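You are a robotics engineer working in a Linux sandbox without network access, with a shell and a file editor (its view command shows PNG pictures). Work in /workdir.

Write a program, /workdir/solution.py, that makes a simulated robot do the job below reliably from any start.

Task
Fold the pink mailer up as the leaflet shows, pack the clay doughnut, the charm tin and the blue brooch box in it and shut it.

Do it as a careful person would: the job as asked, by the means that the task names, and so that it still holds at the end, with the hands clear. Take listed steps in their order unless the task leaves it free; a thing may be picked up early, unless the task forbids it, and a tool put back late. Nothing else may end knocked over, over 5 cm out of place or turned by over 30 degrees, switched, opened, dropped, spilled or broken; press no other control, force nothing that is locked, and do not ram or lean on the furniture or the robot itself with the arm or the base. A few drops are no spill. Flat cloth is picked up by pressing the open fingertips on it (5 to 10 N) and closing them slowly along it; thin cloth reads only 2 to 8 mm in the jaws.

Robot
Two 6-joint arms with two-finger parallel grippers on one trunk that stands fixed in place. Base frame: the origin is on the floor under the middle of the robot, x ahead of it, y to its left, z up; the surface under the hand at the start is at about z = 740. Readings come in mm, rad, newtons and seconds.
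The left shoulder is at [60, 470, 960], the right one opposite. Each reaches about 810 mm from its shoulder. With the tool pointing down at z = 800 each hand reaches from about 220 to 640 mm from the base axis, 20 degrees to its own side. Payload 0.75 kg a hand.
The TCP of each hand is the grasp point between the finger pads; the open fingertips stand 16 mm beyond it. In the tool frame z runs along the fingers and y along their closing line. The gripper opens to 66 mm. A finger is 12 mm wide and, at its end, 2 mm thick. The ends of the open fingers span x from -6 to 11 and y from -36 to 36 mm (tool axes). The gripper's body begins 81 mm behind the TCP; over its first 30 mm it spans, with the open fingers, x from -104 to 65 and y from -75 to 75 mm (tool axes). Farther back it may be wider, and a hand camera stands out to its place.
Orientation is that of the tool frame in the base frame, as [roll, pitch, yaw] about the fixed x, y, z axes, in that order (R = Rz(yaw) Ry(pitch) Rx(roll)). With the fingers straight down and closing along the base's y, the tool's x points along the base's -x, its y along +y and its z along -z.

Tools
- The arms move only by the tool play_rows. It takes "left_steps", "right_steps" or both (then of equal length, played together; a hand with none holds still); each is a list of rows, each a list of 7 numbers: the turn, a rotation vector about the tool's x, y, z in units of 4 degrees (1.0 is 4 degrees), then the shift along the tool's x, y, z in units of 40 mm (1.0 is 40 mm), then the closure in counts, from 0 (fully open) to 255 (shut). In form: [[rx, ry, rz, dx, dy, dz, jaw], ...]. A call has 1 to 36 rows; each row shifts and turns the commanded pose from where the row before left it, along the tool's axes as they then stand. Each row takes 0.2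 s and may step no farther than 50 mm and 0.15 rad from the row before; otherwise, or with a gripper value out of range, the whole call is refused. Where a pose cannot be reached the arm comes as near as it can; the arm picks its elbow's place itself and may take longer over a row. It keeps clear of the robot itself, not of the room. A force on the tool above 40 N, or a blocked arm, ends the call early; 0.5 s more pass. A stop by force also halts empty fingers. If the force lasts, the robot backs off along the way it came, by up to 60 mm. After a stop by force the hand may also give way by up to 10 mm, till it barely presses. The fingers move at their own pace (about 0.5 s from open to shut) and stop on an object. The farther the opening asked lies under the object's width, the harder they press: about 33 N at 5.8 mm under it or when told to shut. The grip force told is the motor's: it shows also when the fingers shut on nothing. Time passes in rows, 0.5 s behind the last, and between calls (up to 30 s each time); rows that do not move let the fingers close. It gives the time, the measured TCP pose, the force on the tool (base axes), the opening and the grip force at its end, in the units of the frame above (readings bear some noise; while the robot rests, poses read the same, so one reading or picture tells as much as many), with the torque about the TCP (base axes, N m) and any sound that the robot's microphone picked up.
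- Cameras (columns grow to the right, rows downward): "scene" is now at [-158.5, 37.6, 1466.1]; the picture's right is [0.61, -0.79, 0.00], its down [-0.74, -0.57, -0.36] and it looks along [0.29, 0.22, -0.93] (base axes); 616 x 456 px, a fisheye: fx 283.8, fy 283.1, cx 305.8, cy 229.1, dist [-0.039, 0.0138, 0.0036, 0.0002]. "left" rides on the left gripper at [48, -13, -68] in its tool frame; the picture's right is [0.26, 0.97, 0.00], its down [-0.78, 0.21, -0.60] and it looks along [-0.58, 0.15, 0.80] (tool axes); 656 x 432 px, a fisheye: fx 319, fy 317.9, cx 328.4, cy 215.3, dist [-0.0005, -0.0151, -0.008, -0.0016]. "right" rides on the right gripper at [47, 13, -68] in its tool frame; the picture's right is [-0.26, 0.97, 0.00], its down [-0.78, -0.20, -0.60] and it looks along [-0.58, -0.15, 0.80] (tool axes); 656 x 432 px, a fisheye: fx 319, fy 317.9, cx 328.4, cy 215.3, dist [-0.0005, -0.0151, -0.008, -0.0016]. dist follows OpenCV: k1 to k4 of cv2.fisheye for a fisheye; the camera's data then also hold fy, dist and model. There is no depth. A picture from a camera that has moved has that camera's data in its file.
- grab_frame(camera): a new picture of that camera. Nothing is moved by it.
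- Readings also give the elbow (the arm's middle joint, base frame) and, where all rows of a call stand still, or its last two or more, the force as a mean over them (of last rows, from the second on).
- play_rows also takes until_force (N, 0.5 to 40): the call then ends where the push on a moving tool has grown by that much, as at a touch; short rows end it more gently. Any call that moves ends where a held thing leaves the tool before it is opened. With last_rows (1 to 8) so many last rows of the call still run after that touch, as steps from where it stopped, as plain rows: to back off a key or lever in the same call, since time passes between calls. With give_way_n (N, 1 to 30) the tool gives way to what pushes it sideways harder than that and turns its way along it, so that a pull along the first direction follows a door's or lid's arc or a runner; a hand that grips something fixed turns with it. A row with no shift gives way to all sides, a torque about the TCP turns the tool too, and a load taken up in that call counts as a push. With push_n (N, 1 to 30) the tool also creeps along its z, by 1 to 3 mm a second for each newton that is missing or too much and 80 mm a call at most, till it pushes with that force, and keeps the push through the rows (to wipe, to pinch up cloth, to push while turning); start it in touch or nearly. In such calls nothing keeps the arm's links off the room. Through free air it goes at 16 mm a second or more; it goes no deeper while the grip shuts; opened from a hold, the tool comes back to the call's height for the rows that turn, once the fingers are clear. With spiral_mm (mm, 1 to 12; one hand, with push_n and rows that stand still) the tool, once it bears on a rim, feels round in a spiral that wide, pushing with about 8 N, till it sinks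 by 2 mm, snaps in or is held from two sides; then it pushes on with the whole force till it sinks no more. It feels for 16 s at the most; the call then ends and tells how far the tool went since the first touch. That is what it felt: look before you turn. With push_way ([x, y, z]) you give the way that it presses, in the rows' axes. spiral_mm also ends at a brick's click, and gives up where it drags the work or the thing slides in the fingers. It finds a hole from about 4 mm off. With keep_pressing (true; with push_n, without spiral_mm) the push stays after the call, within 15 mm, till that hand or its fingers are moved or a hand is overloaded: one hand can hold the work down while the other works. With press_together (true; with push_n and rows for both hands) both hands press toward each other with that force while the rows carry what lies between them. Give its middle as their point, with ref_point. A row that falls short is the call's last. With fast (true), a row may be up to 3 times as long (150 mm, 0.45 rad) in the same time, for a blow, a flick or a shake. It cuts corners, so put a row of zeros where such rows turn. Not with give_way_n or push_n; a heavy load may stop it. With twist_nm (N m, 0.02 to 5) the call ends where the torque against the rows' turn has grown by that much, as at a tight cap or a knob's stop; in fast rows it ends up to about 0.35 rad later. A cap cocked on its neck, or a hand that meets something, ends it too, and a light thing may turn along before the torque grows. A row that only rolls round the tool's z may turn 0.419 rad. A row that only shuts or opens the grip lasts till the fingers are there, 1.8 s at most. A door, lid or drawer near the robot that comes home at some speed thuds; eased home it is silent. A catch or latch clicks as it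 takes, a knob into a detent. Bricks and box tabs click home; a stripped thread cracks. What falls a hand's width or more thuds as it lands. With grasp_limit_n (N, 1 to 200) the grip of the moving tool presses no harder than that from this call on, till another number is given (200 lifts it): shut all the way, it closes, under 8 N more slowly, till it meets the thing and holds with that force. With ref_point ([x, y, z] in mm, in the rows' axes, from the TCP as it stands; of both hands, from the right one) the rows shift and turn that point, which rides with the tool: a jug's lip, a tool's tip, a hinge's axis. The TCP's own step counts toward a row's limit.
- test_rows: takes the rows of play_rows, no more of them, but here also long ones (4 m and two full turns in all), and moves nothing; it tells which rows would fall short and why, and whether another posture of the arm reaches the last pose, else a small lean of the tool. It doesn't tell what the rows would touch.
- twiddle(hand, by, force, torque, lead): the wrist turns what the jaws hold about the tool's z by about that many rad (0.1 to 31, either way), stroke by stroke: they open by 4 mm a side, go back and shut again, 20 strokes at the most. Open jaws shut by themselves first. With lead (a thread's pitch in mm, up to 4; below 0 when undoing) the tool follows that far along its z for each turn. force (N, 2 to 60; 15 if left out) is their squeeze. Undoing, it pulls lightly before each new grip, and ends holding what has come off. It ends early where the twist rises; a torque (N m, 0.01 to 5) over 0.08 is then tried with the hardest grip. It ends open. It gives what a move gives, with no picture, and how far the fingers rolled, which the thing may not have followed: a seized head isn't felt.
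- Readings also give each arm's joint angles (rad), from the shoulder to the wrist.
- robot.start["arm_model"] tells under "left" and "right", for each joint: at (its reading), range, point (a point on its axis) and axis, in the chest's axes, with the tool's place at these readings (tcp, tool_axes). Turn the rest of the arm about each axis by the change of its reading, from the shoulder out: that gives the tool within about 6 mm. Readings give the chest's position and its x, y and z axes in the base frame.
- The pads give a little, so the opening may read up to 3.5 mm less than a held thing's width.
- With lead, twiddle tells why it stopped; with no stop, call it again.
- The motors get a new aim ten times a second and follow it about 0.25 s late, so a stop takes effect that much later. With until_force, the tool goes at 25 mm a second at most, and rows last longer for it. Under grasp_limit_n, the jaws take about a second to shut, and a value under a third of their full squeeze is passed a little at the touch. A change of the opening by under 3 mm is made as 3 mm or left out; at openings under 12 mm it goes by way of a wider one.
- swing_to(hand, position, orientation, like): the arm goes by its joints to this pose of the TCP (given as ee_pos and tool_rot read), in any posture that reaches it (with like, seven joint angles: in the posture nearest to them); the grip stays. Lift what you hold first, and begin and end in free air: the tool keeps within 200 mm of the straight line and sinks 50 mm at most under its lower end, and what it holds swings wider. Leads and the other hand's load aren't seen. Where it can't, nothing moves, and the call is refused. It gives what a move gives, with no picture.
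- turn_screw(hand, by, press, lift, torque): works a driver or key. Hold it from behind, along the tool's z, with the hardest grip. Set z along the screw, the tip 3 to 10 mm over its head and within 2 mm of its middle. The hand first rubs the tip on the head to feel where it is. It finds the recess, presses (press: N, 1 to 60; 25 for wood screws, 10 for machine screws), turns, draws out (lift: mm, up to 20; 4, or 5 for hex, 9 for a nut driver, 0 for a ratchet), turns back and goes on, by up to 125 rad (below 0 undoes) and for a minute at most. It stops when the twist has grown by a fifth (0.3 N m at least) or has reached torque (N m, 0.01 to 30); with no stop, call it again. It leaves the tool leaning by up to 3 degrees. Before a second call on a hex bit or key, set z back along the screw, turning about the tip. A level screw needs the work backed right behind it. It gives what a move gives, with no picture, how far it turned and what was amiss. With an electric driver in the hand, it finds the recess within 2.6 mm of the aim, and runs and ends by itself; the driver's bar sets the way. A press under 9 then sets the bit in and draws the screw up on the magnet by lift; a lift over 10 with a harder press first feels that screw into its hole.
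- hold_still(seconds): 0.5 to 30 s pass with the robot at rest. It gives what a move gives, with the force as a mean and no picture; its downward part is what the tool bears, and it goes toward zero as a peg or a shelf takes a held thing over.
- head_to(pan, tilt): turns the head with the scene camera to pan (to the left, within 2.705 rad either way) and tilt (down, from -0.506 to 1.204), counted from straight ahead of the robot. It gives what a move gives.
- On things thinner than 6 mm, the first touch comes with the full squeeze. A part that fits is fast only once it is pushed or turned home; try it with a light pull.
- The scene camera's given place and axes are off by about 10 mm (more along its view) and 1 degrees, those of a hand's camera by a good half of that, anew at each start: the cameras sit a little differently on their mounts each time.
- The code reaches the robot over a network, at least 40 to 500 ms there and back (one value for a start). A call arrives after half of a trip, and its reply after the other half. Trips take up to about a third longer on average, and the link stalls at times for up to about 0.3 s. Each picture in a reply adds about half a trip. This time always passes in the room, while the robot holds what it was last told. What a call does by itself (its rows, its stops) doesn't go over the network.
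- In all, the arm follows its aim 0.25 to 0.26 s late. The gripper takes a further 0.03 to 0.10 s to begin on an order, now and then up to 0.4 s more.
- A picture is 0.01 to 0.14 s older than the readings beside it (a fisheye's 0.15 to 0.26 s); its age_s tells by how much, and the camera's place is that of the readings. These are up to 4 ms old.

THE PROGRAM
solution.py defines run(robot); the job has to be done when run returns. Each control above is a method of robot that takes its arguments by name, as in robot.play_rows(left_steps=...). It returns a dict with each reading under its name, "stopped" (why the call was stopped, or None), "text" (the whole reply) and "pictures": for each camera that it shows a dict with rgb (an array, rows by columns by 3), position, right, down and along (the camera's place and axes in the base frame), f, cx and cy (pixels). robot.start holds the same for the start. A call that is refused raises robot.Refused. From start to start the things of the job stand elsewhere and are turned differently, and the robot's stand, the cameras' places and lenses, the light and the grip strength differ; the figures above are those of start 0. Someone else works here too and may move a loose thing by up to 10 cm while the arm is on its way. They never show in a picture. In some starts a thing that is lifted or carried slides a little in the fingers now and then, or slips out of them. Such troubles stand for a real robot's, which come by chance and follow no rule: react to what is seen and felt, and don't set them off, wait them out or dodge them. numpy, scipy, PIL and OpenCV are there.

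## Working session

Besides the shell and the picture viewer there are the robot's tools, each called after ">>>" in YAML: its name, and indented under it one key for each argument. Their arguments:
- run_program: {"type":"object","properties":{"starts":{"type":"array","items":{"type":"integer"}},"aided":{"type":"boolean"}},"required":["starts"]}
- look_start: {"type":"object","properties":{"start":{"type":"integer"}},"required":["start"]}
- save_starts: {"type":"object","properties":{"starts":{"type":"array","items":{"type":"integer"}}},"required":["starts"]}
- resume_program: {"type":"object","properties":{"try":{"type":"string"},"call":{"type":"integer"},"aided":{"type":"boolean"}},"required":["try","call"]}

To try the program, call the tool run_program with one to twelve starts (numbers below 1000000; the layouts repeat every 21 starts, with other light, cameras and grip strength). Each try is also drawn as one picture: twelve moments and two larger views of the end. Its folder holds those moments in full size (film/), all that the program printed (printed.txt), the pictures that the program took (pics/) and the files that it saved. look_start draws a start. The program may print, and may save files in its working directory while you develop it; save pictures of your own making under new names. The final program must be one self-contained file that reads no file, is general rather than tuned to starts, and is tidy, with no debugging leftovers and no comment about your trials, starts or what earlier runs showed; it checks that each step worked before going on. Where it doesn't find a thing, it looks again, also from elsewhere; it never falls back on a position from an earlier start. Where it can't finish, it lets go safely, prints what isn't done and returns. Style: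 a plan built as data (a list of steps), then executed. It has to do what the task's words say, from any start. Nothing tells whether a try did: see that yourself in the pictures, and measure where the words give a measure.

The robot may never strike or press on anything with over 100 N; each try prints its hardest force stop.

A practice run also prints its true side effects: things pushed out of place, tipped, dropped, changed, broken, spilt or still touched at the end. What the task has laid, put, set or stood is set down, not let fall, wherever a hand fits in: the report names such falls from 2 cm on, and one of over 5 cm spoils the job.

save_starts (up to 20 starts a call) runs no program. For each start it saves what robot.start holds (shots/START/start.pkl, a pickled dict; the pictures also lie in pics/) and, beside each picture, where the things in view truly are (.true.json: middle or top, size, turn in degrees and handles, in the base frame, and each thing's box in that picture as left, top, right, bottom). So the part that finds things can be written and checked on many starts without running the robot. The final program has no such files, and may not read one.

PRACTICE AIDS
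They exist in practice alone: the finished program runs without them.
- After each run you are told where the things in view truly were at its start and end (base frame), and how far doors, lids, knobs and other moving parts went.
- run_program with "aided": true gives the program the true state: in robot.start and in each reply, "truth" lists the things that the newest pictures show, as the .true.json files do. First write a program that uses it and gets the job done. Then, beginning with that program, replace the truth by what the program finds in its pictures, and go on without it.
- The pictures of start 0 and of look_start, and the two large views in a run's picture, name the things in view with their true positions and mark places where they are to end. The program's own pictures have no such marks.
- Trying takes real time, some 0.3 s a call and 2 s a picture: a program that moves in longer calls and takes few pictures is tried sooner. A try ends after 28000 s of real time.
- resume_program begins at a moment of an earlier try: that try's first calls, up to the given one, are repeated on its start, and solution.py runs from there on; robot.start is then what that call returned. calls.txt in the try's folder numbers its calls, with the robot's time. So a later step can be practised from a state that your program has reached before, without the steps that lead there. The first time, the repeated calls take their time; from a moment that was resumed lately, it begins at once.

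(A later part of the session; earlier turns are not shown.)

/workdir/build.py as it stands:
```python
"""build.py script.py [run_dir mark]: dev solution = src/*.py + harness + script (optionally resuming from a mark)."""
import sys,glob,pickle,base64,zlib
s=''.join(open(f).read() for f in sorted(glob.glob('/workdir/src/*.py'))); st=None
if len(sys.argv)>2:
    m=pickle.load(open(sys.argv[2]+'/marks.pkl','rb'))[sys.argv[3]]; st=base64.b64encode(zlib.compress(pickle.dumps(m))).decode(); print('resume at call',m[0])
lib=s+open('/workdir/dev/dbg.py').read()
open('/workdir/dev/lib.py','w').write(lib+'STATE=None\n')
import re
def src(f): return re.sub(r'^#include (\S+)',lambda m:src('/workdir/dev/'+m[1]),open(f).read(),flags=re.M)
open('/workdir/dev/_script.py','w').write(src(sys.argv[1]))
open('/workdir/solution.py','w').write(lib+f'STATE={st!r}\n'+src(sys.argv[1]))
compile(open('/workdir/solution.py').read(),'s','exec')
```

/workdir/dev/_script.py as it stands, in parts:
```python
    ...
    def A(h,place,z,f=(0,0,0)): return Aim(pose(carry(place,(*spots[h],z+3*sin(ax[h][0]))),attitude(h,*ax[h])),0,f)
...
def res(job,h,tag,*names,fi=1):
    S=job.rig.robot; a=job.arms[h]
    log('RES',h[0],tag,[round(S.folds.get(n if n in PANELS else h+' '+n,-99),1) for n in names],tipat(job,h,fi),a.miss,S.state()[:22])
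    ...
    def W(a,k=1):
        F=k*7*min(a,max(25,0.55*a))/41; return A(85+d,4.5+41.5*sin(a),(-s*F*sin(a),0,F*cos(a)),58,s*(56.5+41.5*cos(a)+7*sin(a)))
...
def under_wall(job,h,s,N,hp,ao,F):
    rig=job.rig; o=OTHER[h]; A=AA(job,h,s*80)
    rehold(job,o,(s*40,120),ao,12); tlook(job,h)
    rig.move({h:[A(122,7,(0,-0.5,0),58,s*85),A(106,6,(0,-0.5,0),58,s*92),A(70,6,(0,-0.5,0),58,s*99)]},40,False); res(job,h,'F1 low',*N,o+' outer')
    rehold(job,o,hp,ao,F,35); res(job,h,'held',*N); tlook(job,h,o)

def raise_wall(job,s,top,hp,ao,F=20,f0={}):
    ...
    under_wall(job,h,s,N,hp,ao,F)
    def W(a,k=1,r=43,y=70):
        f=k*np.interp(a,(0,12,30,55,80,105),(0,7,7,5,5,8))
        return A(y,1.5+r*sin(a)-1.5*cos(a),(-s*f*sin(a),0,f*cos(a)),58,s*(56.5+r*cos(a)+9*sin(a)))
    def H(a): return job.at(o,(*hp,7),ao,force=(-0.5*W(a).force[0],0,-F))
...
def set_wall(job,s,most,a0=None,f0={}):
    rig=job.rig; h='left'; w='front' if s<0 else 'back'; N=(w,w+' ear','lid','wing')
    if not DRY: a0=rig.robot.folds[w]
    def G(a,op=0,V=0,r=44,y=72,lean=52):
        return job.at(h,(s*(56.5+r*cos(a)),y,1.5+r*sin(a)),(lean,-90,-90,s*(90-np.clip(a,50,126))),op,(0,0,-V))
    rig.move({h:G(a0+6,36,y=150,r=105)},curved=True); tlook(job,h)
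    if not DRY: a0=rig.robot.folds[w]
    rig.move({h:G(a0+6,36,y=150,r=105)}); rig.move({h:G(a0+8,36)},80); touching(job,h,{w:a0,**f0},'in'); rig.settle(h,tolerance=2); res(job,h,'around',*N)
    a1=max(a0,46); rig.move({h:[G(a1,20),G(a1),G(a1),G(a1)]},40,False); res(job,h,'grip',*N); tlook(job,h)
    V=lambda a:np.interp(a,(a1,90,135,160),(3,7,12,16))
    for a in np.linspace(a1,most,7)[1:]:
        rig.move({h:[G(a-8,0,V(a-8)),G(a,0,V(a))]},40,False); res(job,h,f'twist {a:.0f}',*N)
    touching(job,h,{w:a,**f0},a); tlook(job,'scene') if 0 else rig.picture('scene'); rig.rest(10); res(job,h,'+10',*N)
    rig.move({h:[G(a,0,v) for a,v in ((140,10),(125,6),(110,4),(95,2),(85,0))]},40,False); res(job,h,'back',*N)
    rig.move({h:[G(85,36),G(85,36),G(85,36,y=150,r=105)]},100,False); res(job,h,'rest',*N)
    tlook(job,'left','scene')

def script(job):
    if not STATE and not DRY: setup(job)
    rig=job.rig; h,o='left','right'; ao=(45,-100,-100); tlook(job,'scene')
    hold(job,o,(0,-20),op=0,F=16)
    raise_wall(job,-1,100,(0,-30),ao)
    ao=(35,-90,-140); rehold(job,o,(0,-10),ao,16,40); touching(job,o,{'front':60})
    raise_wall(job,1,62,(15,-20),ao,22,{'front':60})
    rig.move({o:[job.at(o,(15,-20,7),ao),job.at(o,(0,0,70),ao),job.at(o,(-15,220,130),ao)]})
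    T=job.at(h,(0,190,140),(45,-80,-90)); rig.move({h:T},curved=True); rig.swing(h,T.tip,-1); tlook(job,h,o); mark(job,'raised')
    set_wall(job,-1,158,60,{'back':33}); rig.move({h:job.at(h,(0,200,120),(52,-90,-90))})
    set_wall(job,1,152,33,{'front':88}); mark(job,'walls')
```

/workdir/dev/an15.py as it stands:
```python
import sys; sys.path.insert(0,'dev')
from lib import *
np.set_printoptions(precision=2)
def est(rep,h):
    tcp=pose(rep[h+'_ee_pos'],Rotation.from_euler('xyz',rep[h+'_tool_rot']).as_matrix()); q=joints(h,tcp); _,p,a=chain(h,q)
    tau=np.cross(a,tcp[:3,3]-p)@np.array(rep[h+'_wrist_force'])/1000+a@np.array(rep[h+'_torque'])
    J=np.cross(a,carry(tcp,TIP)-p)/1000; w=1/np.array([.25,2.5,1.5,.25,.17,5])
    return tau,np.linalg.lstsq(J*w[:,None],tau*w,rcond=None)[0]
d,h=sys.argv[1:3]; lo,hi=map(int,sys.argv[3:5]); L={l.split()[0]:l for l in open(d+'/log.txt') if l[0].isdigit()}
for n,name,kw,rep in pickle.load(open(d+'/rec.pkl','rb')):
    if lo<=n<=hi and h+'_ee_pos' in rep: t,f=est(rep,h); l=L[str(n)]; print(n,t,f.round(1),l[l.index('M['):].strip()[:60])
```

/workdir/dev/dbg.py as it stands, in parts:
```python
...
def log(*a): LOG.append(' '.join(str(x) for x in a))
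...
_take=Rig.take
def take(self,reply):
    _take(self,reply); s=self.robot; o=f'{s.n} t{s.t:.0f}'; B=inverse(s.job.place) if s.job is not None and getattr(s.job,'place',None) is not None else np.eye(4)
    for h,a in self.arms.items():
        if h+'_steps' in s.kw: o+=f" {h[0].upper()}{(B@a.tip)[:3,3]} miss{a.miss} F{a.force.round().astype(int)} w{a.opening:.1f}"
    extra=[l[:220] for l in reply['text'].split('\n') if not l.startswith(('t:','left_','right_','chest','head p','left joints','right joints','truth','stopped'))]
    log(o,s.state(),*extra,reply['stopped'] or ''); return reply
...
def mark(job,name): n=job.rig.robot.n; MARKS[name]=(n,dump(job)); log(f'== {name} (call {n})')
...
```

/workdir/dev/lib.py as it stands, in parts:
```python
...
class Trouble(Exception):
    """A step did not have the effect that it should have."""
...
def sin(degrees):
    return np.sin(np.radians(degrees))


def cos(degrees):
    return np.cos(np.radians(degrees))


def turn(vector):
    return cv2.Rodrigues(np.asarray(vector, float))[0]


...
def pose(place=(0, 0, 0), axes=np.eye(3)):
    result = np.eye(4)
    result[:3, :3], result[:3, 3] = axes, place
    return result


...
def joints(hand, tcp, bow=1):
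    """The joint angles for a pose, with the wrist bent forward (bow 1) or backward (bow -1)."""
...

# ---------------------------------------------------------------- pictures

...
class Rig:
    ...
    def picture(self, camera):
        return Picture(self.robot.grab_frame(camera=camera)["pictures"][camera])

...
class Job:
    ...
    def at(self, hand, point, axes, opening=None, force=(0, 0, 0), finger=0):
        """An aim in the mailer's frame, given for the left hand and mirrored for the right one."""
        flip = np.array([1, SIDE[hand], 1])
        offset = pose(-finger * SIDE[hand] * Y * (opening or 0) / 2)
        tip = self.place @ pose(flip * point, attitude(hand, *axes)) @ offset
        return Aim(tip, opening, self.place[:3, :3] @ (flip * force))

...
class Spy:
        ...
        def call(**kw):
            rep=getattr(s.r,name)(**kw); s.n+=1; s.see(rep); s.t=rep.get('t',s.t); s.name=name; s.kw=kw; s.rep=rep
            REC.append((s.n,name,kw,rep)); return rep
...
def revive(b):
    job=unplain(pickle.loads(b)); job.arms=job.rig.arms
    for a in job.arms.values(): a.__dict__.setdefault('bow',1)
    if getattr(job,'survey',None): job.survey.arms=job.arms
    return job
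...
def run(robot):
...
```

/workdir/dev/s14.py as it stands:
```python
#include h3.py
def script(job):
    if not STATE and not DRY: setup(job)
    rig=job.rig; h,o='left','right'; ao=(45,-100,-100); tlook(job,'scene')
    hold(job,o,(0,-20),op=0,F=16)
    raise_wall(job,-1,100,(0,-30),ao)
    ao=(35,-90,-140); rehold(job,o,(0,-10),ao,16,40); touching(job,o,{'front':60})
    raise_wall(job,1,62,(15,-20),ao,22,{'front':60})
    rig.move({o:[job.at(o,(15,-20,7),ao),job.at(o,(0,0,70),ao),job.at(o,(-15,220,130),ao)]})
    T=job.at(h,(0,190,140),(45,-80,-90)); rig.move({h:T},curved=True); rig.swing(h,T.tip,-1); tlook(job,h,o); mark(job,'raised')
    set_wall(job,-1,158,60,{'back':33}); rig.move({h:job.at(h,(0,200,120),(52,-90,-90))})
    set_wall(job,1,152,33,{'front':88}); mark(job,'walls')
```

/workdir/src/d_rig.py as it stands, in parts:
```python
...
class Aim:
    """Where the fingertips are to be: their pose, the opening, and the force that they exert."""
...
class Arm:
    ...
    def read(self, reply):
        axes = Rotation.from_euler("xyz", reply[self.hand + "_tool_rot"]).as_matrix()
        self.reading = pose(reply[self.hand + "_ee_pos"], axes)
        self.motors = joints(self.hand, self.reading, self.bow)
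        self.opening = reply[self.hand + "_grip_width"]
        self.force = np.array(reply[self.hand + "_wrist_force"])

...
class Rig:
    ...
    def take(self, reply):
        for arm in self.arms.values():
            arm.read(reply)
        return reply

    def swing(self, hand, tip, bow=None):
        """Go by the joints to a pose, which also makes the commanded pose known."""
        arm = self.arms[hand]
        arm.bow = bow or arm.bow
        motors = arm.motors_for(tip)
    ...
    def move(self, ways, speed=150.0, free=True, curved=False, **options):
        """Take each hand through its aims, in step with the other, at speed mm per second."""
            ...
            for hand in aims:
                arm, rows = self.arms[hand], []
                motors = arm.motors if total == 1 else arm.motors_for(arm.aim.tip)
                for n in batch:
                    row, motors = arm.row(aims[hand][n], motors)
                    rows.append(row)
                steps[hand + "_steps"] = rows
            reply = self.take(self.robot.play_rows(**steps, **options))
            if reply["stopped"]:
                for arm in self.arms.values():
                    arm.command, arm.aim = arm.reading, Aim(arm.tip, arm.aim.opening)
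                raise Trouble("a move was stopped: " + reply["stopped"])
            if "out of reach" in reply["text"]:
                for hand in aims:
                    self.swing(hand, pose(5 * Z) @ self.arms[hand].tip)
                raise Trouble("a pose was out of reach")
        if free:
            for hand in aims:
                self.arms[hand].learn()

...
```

View /workdir/runs/024_start13/film.png

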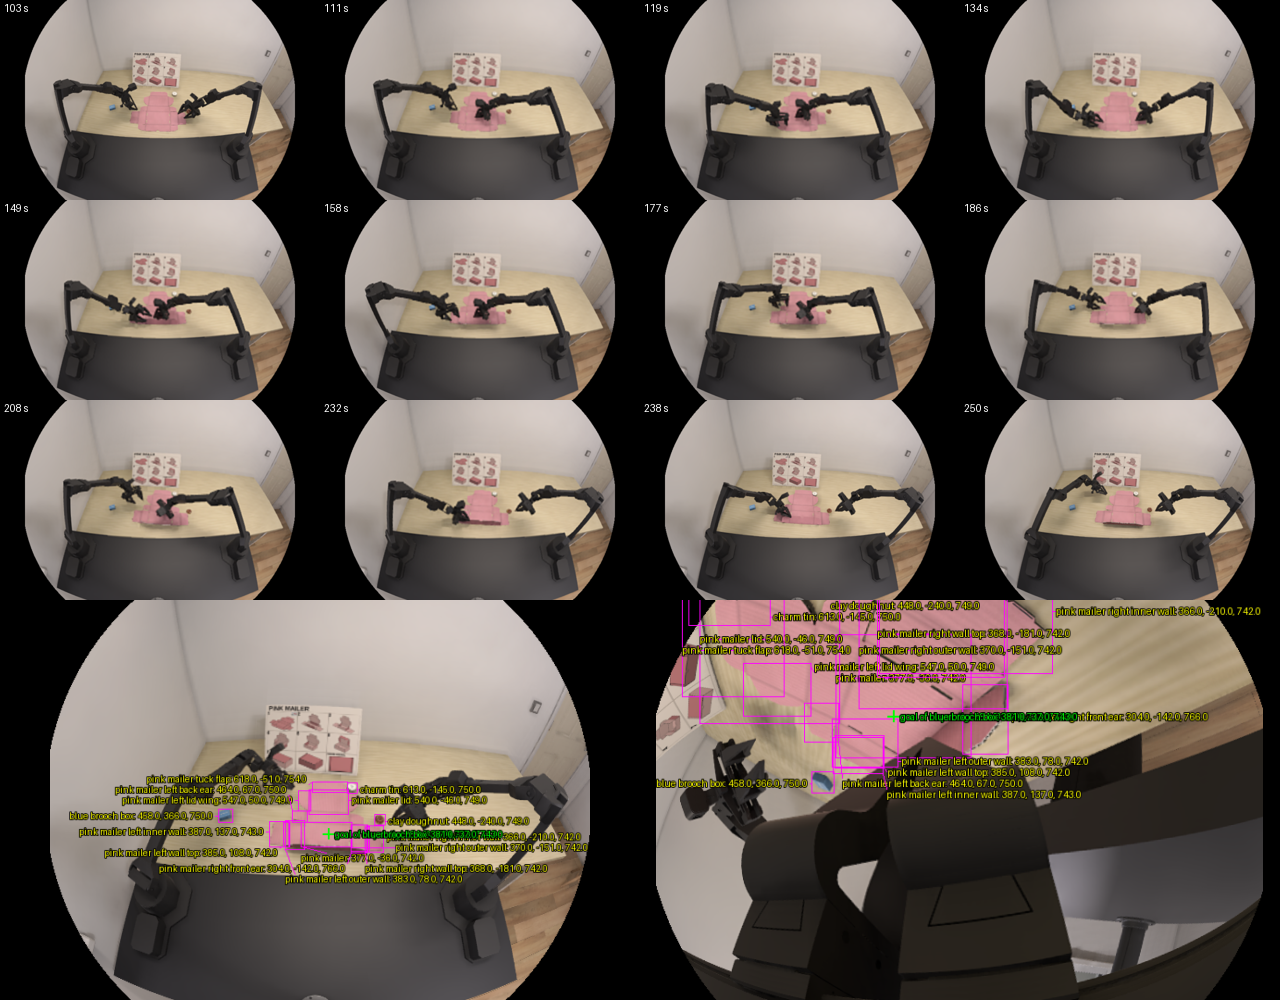

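```bash
cd /workdir; cat > dev/pic.py <<'E'
"""pic.py rundir out cols scale call...: montage of recorded pictures"""
import sys,pickle,cv2,numpy as np
R={r[0]:r for r in pickle.load(open(sys.argv[1]+'/rec.pkl','rb'))}; cols,sc=int(sys.argv[3]),float(sys.argv[4]); ims=[]
if len(sys.argv)==5: print([(n,r[2]['camera'][0]) for n,r in R.items() if r[1]=='grab_frame']); sys.exit()
for n in sys.argv[5:]:
    for c,p in R[int(n)][3]['pictures'].items():
        im=cv2.imdecode(p['rgb'],1)[...,::-1]
        if c!='scene': im=im[::-1,::-1]
        im=cv2.resize(im,(int(656*sc),int(432*sc)),interpolation=cv2.INTER_AREA if sc<1 else cv2.INTER_CUBIC); cv2.putText(im,n+c,(3,14),0,0.5,(0,255,255),1); ims.append(im)
while len(ims)%cols: ims.append(ims[0]*0)
cv2.imwrite(sys.argv[2],np.vstack([np.hstack(ims[i:i+cols]) for i in range(0,len(ims),cols)]))
E
python3 dev/pic.py runs/024_start13 /tmp/a.png 2 0.9 109 110;  python3 dev/an15.py runs/024_start13 left 106 116 | cut -c1-70
```

```text
106 [ 0.26  0.32  2.24  0.69  1.04 -0.04] [-6.4  7.   3.4] M[384, 3, 7
107 [-0.6  -0.11  1.24  0.46  0.8   0.06] [-4.6  3.3  1.8] M[380, -4, 
108 [-0.37  0.65  1.14  0.39  0.47  0.06] [-3.1  2.3  0.5] M[380, -3, 
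111 [ 2.92  7.16  0.51  0.48 -3.53  0.17] [ 11.7  -5.2 -16.4] M[376, -
112 [ 4.52  8.69 -0.33  0.34 -5.05  0.19] [ 17.8  -7.6 -21.6] M[374, -
113 [ 6.2   7.67 -2.6  -0.28 -5.86  0.25] [ 22.8  -8.7 -21.2] M[374, -
114 [ 6.94  8.43 -2.65 -0.19 -6.38  0.32] [ 24.2  -8.2 -23.8] M[374, -
115 [ 5.45 10.59 -0.25  0.34 -5.72  0.16] [ 19.7  -7.3 -24.9] M[373, -
116 [-0.87  0.12  1.75  0.67  1.    0.05] [-5.9  3.9  1.4] M[379, -16,
```

View /tmp/a.png

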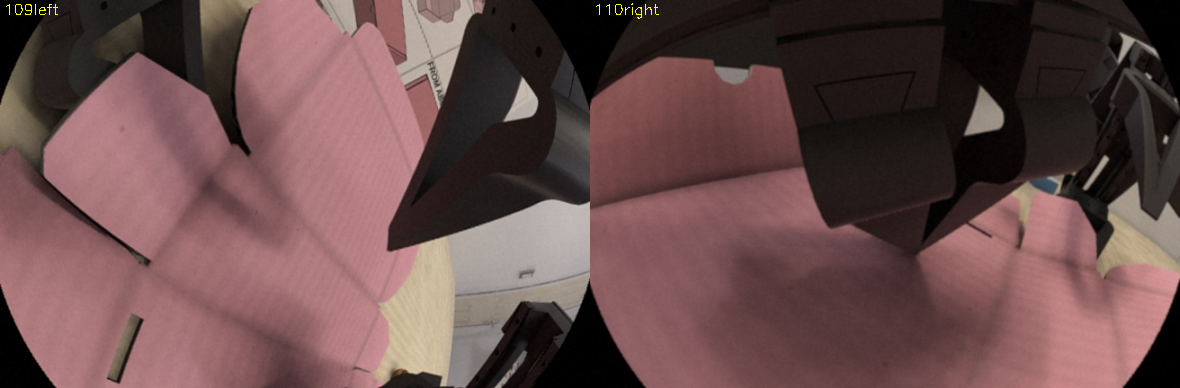

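```bash
cd /workdir; cat > dev/an16.py <<'E'
"""an16.py rundir basedir mark hand lo hi: measured minus commanded joints (mrad)"""
import sys; sys.path.insert(0,'dev')
from lib import *
d,b,m,h=sys.argv[1:5]; lo,hi=map(int,sys.argv[5:7])
job=revive(pickle.load(open(b+'/marks.pkl','rb'))[m][1]); C=job.arms[h].command; bow=job.arms[h].bow; n0=pickle.load(open(b+'/marks.pkl','rb'))[m][0]
for n,name,kw,rep in pickle.load(open(d+'/rec.pkl','rb')):
    if n<=n0: continue
    if name=='swing_to' and kw['hand']==h: C=pose(kw['position'],Rotation.from_euler('xyz',kw['orientation']).as_matrix()); bow=np.sign(kw['like'][5])
    for r in kw.get(h+'_steps',[]): C=C@pose(np.array(r[3:6])*40,turn(np.radians(np.array(r[:3])*4)))
    if lo<=n<=hi and name!='grab_frame':
        T=pose(rep[h+'_ee_pos'],Rotation.from_euler('xyz',rep[h+'_tool_rot']).as_matrix())
        print(n,np.degrees(joints(h,T,bow)).round(),(1000*(joints(h,T,bow)-joints(h,C,bow))).round(),rep[h+'_wrist_force'],rep[h+'_torque'])
E
python3 dev/an16.py runs/024_start13 runs/021_start13 flat left 104 116;python3 dev/an16.py runs/024_start13 runs/021_start13 flat left 133 138
```

```text
104 [-25.  45.  98. -85.  50.  49.] [-3.  3.  5.  8. -7. -7.] [1.4, -0.3, 1.9] [0.12, -0.07, 0.02]
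106 [-29.  51.  85. -83.  47.  40.] [21.  5. 22. 10.  1.  2.] [-6.3, 6.9, 2.4] [-0.14, 0.12, -0.1]
107 [-30.  51.  85. -83.  47.  40.] [ 2.  6. 16. 10.  1. -2.] [-4.6, 3.3, 2.0] [0.01, -0.02, -0.08]
108 [-30.  51.  85. -83.  47.  40.] [ 3.  9. 15. 12. -0.  2.] [-2.9, 2.2, -0.1] [-0.12, -0.01, -0.09]
111 [-31.  51.  83. -81.  49.  39.] [ 20.  59.  17.   8. -11.  25.] [12.4, -5.5, -17.5] [-0.09, -0.22, 0.03]
112 [-31.  51.  84. -80.  49.  37.] [ 33.  82.   5.  13. -12.  14.] [18.7, -8.1, -22.7] [-0.04, -0.27, 0.07]
113 [-31.  51.  85. -80.  49.  38.] [ 39. 101.  -5.  10.  -5.  19.] [25.8, -10.4, -23.4] [-0.13, -0.12, -0.25]
114 [-31.  50.  88. -82.  48.  39.] [ 47. 109.  -3.  -3.  -7.  27.] [27.4, -10.0, -25.5] [-0.03, -0.19, -0.29]
115 [-31.  49.  88. -81.  48.  39.] [ 45. 102.   5.   4. -10.  26.] [21.8, -8.5, -27.7] [-0.2, -0.11, -0.1]
116 [-30.  51.  83. -81.  48.  38.] [ 3.  5. 28. 13.  2.  2.] [-6.1, 4.1, 2.2] [0.12, -0.02, -0.07]
133 [-38.  40. 104. 100. -51. -64.] [ -3. -13.   6. -22. -12.  -3.] [-6.8, 6.6, 18.3] [0.02, 0.14, 0.13]
134 [-35.  48.  93. 108. -63. -83.] [ -2. -12.   4. -22.  -6. -21.] [-5.2, 4.2, 16.3] [-0.15, 0.32, 0.19]
135 [-34.  50.  90. 109. -65. -85.] [ -6. -25.   7. -22. -25. -38.] [-8.8, 8.9, 25.2] [-0.03, 0.52, 0.12]
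136 [-34.  51.  87. 109. -65. -85.] [-11. -42.  -2. -29. -37. -43.] [-10.7, 10.0, 33.9] [-0.11, 0.7, 0.0]
138 [-34.  51.  87. 108. -66. -86.] [-13. -45.  -6. -39. -50. -64.] [-2.0, 2.6, 8.5] [0.13, 0.3, 0.02]
```

```bash
cd /workdir
python3 - <<'E'
s=open('src/d_rig.py').read()
s=s.replace('''            arm.read(reply)
        return reply
''','''            arm.read(reply)
        if reply["stopped"]:
            for arm in self.arms.values():
                arm.command, arm.aim = arm.reading, Aim(arm.tip, arm.aim.opening)
            raise Trouble("a move was stopped: " + reply["stopped"])
        return reply
''')
s=s.replace('''            if reply["stopped"]:
                for arm in self.arms.values():
                    arm.command, arm.aim = arm.reading, Aim(arm.tip, arm.aim.opening)
                raise Trouble("a move was stopped: " + reply["stopped"])
            if "out''','''            if "out''')
open('src/d_rig.py','w').write(s)
s=open('dev/dbg.py').read()
s=s.replace("    _take(self,reply); s=self.robot;","    try: _take(self,reply)\n    except Trouble as e: log('STOP',self.robot.n,e); raise\n    s=self.robot;").replace("'truth','stopped'))","'truth','stop'))")
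open('dev/dbg.py','w').write(s)
s=open('dev/h2.py').read()
s=s.replace("A(106,6,(0,-0.5,0),58,s*92),A(70,6,(0,-0.5,0),58,s*99)]","A(104,7,(0,-0.5,0),58,s*96),A(90,7,(0,-0.5,0),58,s*104),A(70,7,(0,-0.5,0),58,s*105)]")
open('dev/h2.py','w').write(s)
s=open('dev/h3.py').read()
s=s.replace("""    def W(a,k=1,r=43,y=70):
        f=k*np.interp(a,(0,12,30,55,80,105),(0,7,7,5,5,8))
        return A(y,1.5+r*sin(a)-1.5*cos(a),(-s*f*sin(a),0,f*cos(a)),58,s*(56.5+r*cos(a)+9*sin(a)))""","""    def W(a,k=1,r=48,y=70):
        f=k*np.interp(a,(0,12,30,55,80,105),(0,7,7,5,5,8)); p=min(a*1.2,30) if s>0 else min(a,20)
        return job.at(h,(s*(56.5+r*cos(a)+(1.5+9*sin(max(a-p,0)))*sin(a)),y,1.5+r*sin(a)-1.5*cos(a)),(58,-90,0,-s*p),66,(-s*f*sin(a),0,f*cos(a)),1)""")
s=s.replace("r=44,y=72,lean=52):","r=47,y=72,lean=52,fi=0):").replace("op,(0,0,-V))","op,(0,0,-V),fi)").replace("np.clip(a,50,126)","np.clip(a,50,130)")
s=s.replace("""    for a in np.linspace(a1,most,7)[1:]:
        rig.move({h:[G(a-8,0,V(a-8)),G(a,0,V(a))]},40,False); res(job,h,f'twist {a:.0f}',*N)
""","""    for a in np.linspace(a1,130,4)[1:]:
        rig.move({h:[G(b,0,V(b)) for b in (a-16,a-8,a)]},40,False); res(job,h,f'twist {a:.0f}',*N)
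    for a in np.linspace(130,most,4)[1:]:
        rig.move({h:G(a-2,10,V(a),fi=s)},40,False); res(job,h,f'press {a:.0f}',*N)
""").replace("rig.move({h:[G(a,0,v) for a,v in ((140,10),(125,6),(110,4),(95,2),(85,0))]},40,False)","rig.move({h:[G(a,10,v,fi=s) for a,v in ((135,8),(120,4),(105,2),(90,0),(75,0))]},40,False)")
open('dev/h3.py','w').write(s)
s=open('dev/s14.py').read().replace("-1,158","-1,155").replace("1,152,33","1,142,33").replace("    ao=(35,-90,-140);","    mark(job,'front'); ao=(35,-90,-140);")
open('dev/s14.py','w').write(s)
E
python3 build.py dev/s14.py runs/021_start13 flat; python3 dev/dry.py dev/_script.py runs/021_start13 flat | uniq | cut -c1-150
```

```text
resume at call 60
   100.0 r floor/tip+:1 floor/tip-:1 front/rail:3
   100.0 l front/tip+:-3 Lfe/tip+:-6
    r floor/tip+:2 floor/tip-:2
raise_wall:101 {'ltab': 9}
   62.0 r floor/tip+:2 floor/tip-:2 lid/eye:4
   62.0 l back/tip+:-4 lid/tip+:1 Lbe/tip+:-6 Lbe/fin+:4 Lw/tip+:-2 Lw/fin+:4
swing left [-25.   9. 125. 112. -40. -54.]
   in l 
set_wall:115 {'llee': 3}
set_wall:120 {'ltab': 9}
set_wall:120 {'ltab': 3}
   155.0 l front/tip-:-1 Lfe/tip-:1 Lo/fin+:3 Li/eye:1
set_wall:122 {'ltab': 9}
   in l lid/tip+:4 Lw/tip+:-0 Lw/fin+:-6
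   142.0 l back/tip+:-1 lid/tip+:1 lid/tip-:3 Lbe/tip+:1 Lw/tip+:3 Lw/tip-:1 Lw/fin-:-3
```

```bash
cd /workdir; sed -i 's/G(a-2,10,V(a),fi=s)/G(a-2,10,V(a),lean=52-(a-130)*0.3*(s<0),fi=s)/' dev/h3.py; python3 build.py dev/s14.py runs/021_start13 flat; python3 dev/dry.py dev/_script.py runs/021_start13 flat | uniq | cut -c1-150 | grep -v "^  "
```

```text
resume at call 60
raise_wall:101 {'ltab': 9}
swing left [-25.   9. 125. 112. -40. -54.]
set_wall:115 {'llee': 3}
```

>>> resume_program:
  try: "021_start13"
  call: 60
  aided: true

```text
start 13: the program ran to its end; ended at 229 s after 69 calls; force stops 0; side effects: none; picture: runs/025_start13/film.png
truly, at the start (base frame, mm): pink mailer middle [334.0, 77.0, 741.0], turned -100.0 degrees; clay doughnut middle [431.0, -231.0, 749.0], turned 68.0 degrees; pink mailer inside top [338.0, 76.0, 743.0], turned -100.0 degrees; charm tin middle [610.0, -134.0, 750.0], turned -156.0 degrees; blue brooch box middle [458.0, 366.0, 750.0], turned 113.0 degrees; pink mailer left outer wall middle [354.0, 190.0, 741.0], turned to -0.0 degrees (shut 90.0, open 0.0); pink mailer left front ear middle [272.0, 198.0, 741.0], turned to -0.0 degrees (shut 90.0, open 0.0); pink mailer right inner wall middle [305.0, -95.0, 741.0], turned to 0.0 degrees (shut 90.0, open 0.0); pink mailer right wall top middle [310.0, -66.0, 741.0], turned to 0.0 degrees (shut 90.0, open 0.0); pink mailer left wall top middle [359.0, 219.0, 741.0], turned to 0.0 degrees (shut 90.0, open 0.0); pink mailer right outer wall middle [315.0, -37.0, 741.0], turned to -0.0 degrees (shut 90.0, open 0.0); pink mailer right back ear middle [396.0, -45.0, 741.0], turned to 0.0 degrees (shut 90.0, open 0.0); pink mailer front wall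 middle [253.0, 91.0, 741.0], turned to 0.0 degrees (shut 90.0, open 0.0); pink mailer left inner wall middle [364.0, 248.0, 741.0], turned to 0.0 degrees (shut 90.0, open 0.0); pink mailer left back ear middle [433.0, 171.0, 741.0], turned to 0.0 degrees (shut 90.0, open 0.0); pink mailer back wall middle [416.0, 63.0, 741.0], turned to -0.0 degrees (shut 90.0, open 0.0)
truly, at the end (base frame, mm): pink mailer middle [370.0, -23.0, 741.0], turned -90.0 degrees; clay doughnut middle [432.0, -235.0, 749.0], turned 73.0 degrees; pink mailer inside top [374.0, -23.0, 743.0], turned -90.0 degrees; charm tin middle [610.0, -134.0, 750.0], turned -156.0 degrees; blue brooch box middle [458.0, 366.0, 750.0], turned 113.0 degrees; pink mailer left front ear middle [307.0, 87.0, 766.0], turned to 14.4 degrees (shut 90.0, open 0.0); pink mailer front wall middle [300.0, -22.0, 764.0], turned to 60.6 degrees (shut 90.0, open 0.0); pink mailer left outer wall middle [370.0, 92.0, 742.0], turned to 0.0 degrees (shut 90.0, open 0.0); pink mailer left wall top middle [371.0, 122.0, 742.0], turned to 1.1 degrees (shut 90.0, open 0.0); pink mailer left inner wall middle [371.0, 152.0, 742.0], turned to -0.0 degrees (shut 90.0, open 0.0); pink mailer right inner wall middle [369.0, -197.0, 742.0], turned to 0.2 degrees (shut 90.0, open 0.0); pink mailer right wall top middle [369.0, -167.0, 742.0], turned to 0.6 degrees (shut 90.0, open 0.0); pink mailer left back ear middle [445.0, 86.0, 761.0], turned to 15.4 degrees (shut 90.0, open 0.0); pink mailer right front ear middle [301.0, -132.0, 764.0], turned to 1.2 degrees (shut 90.0, open 0.0); pink mailer right outer wall middle [369.0, -138.0, 742.0], turned to 0.3 degrees (shut 90.0, open 0.0); pink mailer back wall middle [449.0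, -23.0, 756.0], turned to 32.5 degrees (shut 90.0, open 0.0)
truly, parts that move: pink mailer left outer wall turns from 90 (shut) to 0 (open) degrees: -0 at the start, -4 to 0.2 on the way, 0 at the end; pink mailer left front ear turns from 90 (shut) to 0 (open) degrees: -0 at the start, -0 to 31.4 on the way, 14.4 at the end; pink mailer right inner wall turns from 90 (shut) to 0 (open) degrees: 0 at the start, 0 to 0.2 on the way, 0.2 at the end; pink mailer right wall top turns from 90 (shut) to 0 (open) degrees: 0 at the start, -0.1 to 0.6 on the way, 0.6 at the end; pink mailer left wall top turns from 90 (shut) to 0 (open) degrees: 0 at the start, 0 to 3.3 on the way, 1.1 at the end; pink mailer right outer wall turns from 90 (shut) to 0 (open) degrees: -0 at the start, -0 to 3.7 on the way, 0.3 at the end; pink mailer right back ear turns from 90 (shut) to 0 (open) degrees: 0 at the start, 0 to 3.4 on the way, 1.2 at the end; pink mailer front wall turns from 90 (shut) to 0 (open) degrees: 0 at the start, 0 to 108.8 on the way, 60.6 at the end
```

```bash
cd /workdir; cat > r.sh <<'E'
#!/bin/bash
# r.sh [n]: RES lines of the latest run(s)
n=${1:-$(ls /workdir/runs | tail -1 | cut -c1-3)}
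for d in /workdir/runs/${n}*; do echo $d; grep -hE "^RES|Trouble:|Error|^==|^STOP|click|sound" $d/log.txt | sed -E 's/^RES //; s/ +/ /g; s/\[ /[/g; s/(M\[[^ ]* [^ ]* [^ ]*).*/\1/' | cut -c1-170; done
E
chmod +x r.sh; ./r.sh
```

```text
/workdir/runs/025_start13
l top28 y0 136.6 z0 1.8 [28.7] [-79.2 130.7 27.1] [1. 2.1 -2.3] M[378, 2, 741]a-1
l out [8.8] [-80.1 146.1 6.1] [-0.1 0.6 -0.8] M[378, 2, 741]a-1
l in [10.6] [-79. 133.3 3.6] [0.9 -2.2 1.3] M[379, 2, 741]a-1
l UP [18.5] [-80.6 125.6 12. ] [-0.7 0.3 0.8] M[379, 2, 741]a-1
l F1 low [0.4, 22.6, -99, 3.7] [-103.6 70.4 5.8] [1.5 0.3 -1.2] M[379, 2, 747]a0t4
l held [12.6, 30.6, 0.4] [-103.7 70.6 3.5] [1.5 0.4 -3.6] M[380, 2, 741]a0
l wall 20 [31.4, 29.0, 0.4] [-100.4 72.3 19.1] [2.4 2.7 2.6] M[380, 2, 741]a0
l wall 47 [59.9, 31.4, 0.4] [-86.4 74.3 33.3] [7.7 4.6 -2.1] M[380, 2, 741]a0
l wall 73 [87.6, 25.1, 0.4] [-68.6 77.2 44.5] [10.8 7.4 -2.7] M[380, 2, 741]a0
l wall 100 [105.5, 19.1, 0.4] [-53.4 76.9 47.9] [6.6 6.9 -1.8] M[380, 2, 743]a0t1
l +5 [108.8, 16.6, 0.4] [-51.1 76.9 47.7] [8.8 6.9 -2. ] M[380, 2, 743]a0t1
l rest [61.8, 14.6, 0.4] [-69. 172.4 70. ] [1.2 2.4 -0. ] M[380, 2, 741]a0
== front (call 90)
l top28 y0 137.0 z0 1.7 [33.8] [80.2 128.6 30.5] [0.1 -0.3 1.3] M[380, 2, 741]a0
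l out [11.1] [79.4 146.3 8.4] [-0.6 0.4 1.5] M[380, 2, 741]a0
l in [24.5] [75.6 125.3 5.1] [-5. -10.6 3. ] M[380, 2, 741]a0
l UP [20.7] [75.6 122.5 12.2] [-4.6 -3.4 0.8] M[380, 2, 741]a0
l F1 low [2.6, 24.6, 0.1, 2.3] [108. 76.6 4.4] [3.1 6.3 -2.8] M[383, 3, 745]a0t2
l held [11.8, 28.8, -0.0] [100.8 67.4 3.5] [-4.4 -2.8 -3.7] M[378, -6, 741]a0
l wall 20 [24.5, 25.2, -0.2] [97.3 66.2 16.9] [-4.9 -3.3 0.7] M[372, -17, 741]a-1
l wall 34 [40.4, 26.9, -0.2] [91.4 65.9 27.9] [-6.2 -3.5 1.2] M[372, -17, 741]a-1
l wall 48 [52.0, 27.8, -0.2] [85.5 65.9 33.5] [-6.4 -3.7 -2.4] M[372, -17, 741]a-1
l wall 62 [65.6, 27.1, -0.2] [77.3 65.8 38.9] [-7.7 -3.7 -4.2] M[372, -17, 741]a-1
l +5 [67.1, 26.9, -0.2] [76.4 65.7 39.6] [-8.6 -3.8 -3.5] M[372, -17, 741]a-1
l rest [33.0, 15.4, -0.1] [71. 169. 69.8] [1. -0.9 -0. ] M[372, -18, 741]a-1
== raised (call 123)
l around [60.6, 14.4, -0.1, 0.0] [-57.3 71.9 50.6] [-0.4 -0.1 -1.2] M[370, -23, 741]a0
<run_path>.Trouble: a pose was out of reach
== end (call 129)
```

```bash
cd /workdir; grep -E "^12[4-9] " runs/025_start13/log.txt | cut -c1-420; python3 dev/an16.py runs/025_start13 runs/021_start13 flat left 122 129
```

```text
124 t224 L[-100.4  149.6   98.1] miss[-2.2 -0.4  0.3] F[ 1 -1  1] w35.7 M[370, -23, 741]a0 front=61 Lfe=14 Lbe=15 Lt=1 Rfe=1 Rbe=1 
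126 t224 L[-100.9  150.1   97. ] miss[-2.7  0.1 -0.9] F[-1  1  3] w35.7 M[370, -23, 741]a0 front=61 Lfe=14 Lbe=15 Lt=1 Rfe=1 Rbe=1 
127 t227 L[-74.   71.9  44. ] miss[-0.4 -0.1 -1.2] F[-3  3  3] w35.7 M[370, -23, 741]a0 front=61 back=32 Lfe=14 Lbe=15 Lt=1 Rfe=1 
128 t228 L[-78.6  72.2  42.8] miss[1.  0.2 0.4] F[ 2 -1  2] w19.7 M[370, -23, 741]a0 front=61 back=32 Lfe=14 Lbe=15 Lt=1 Rfe=1 left hand out of reach, approached as far as the arm can: row 2 (row 2: the arm would meet the robot's body; short by 3.0 mm and 0.052 rad) 
129 t229 M[370, -23, 741]a0 front=61 back=32 Lfe=14 Lbe=15 Lt=1 Rfe=1 
124 [-49.  12. 146.  38. -38.  18.] [ 4. -3. -1. 10.  9. -8.] [1.2, -1.2, 0.6] [-0.12, -0.03, -0.07]
126 [-49.  12. 146.  37. -38.  18.] [-4. -1. 10.  3.  7. -4.] [-1.1, 1.4, 2.7] [0.05, 0.0, 0.07]
127 [-55.  30. 128.  31. -37.  19.] [ 4.  5. 11. -1.  1.  7.] [-2.6, 3.4, 2.6] [-0.22, -0.03, -0.01]
128 [-57.  31. 130.  23. -39.  29.] [  29.   -5.  -15.   97.   41. -108.] [2.3, -0.9, 1.9] [0.02, 0.01, -0.07]
129 [-57.  31. 130.  23. -39.  28.] [ 0. 18. -2. -0. -1.  1.] [0.7, -2.4, -3.3] [-0.2, -0.07, 0.02]
```

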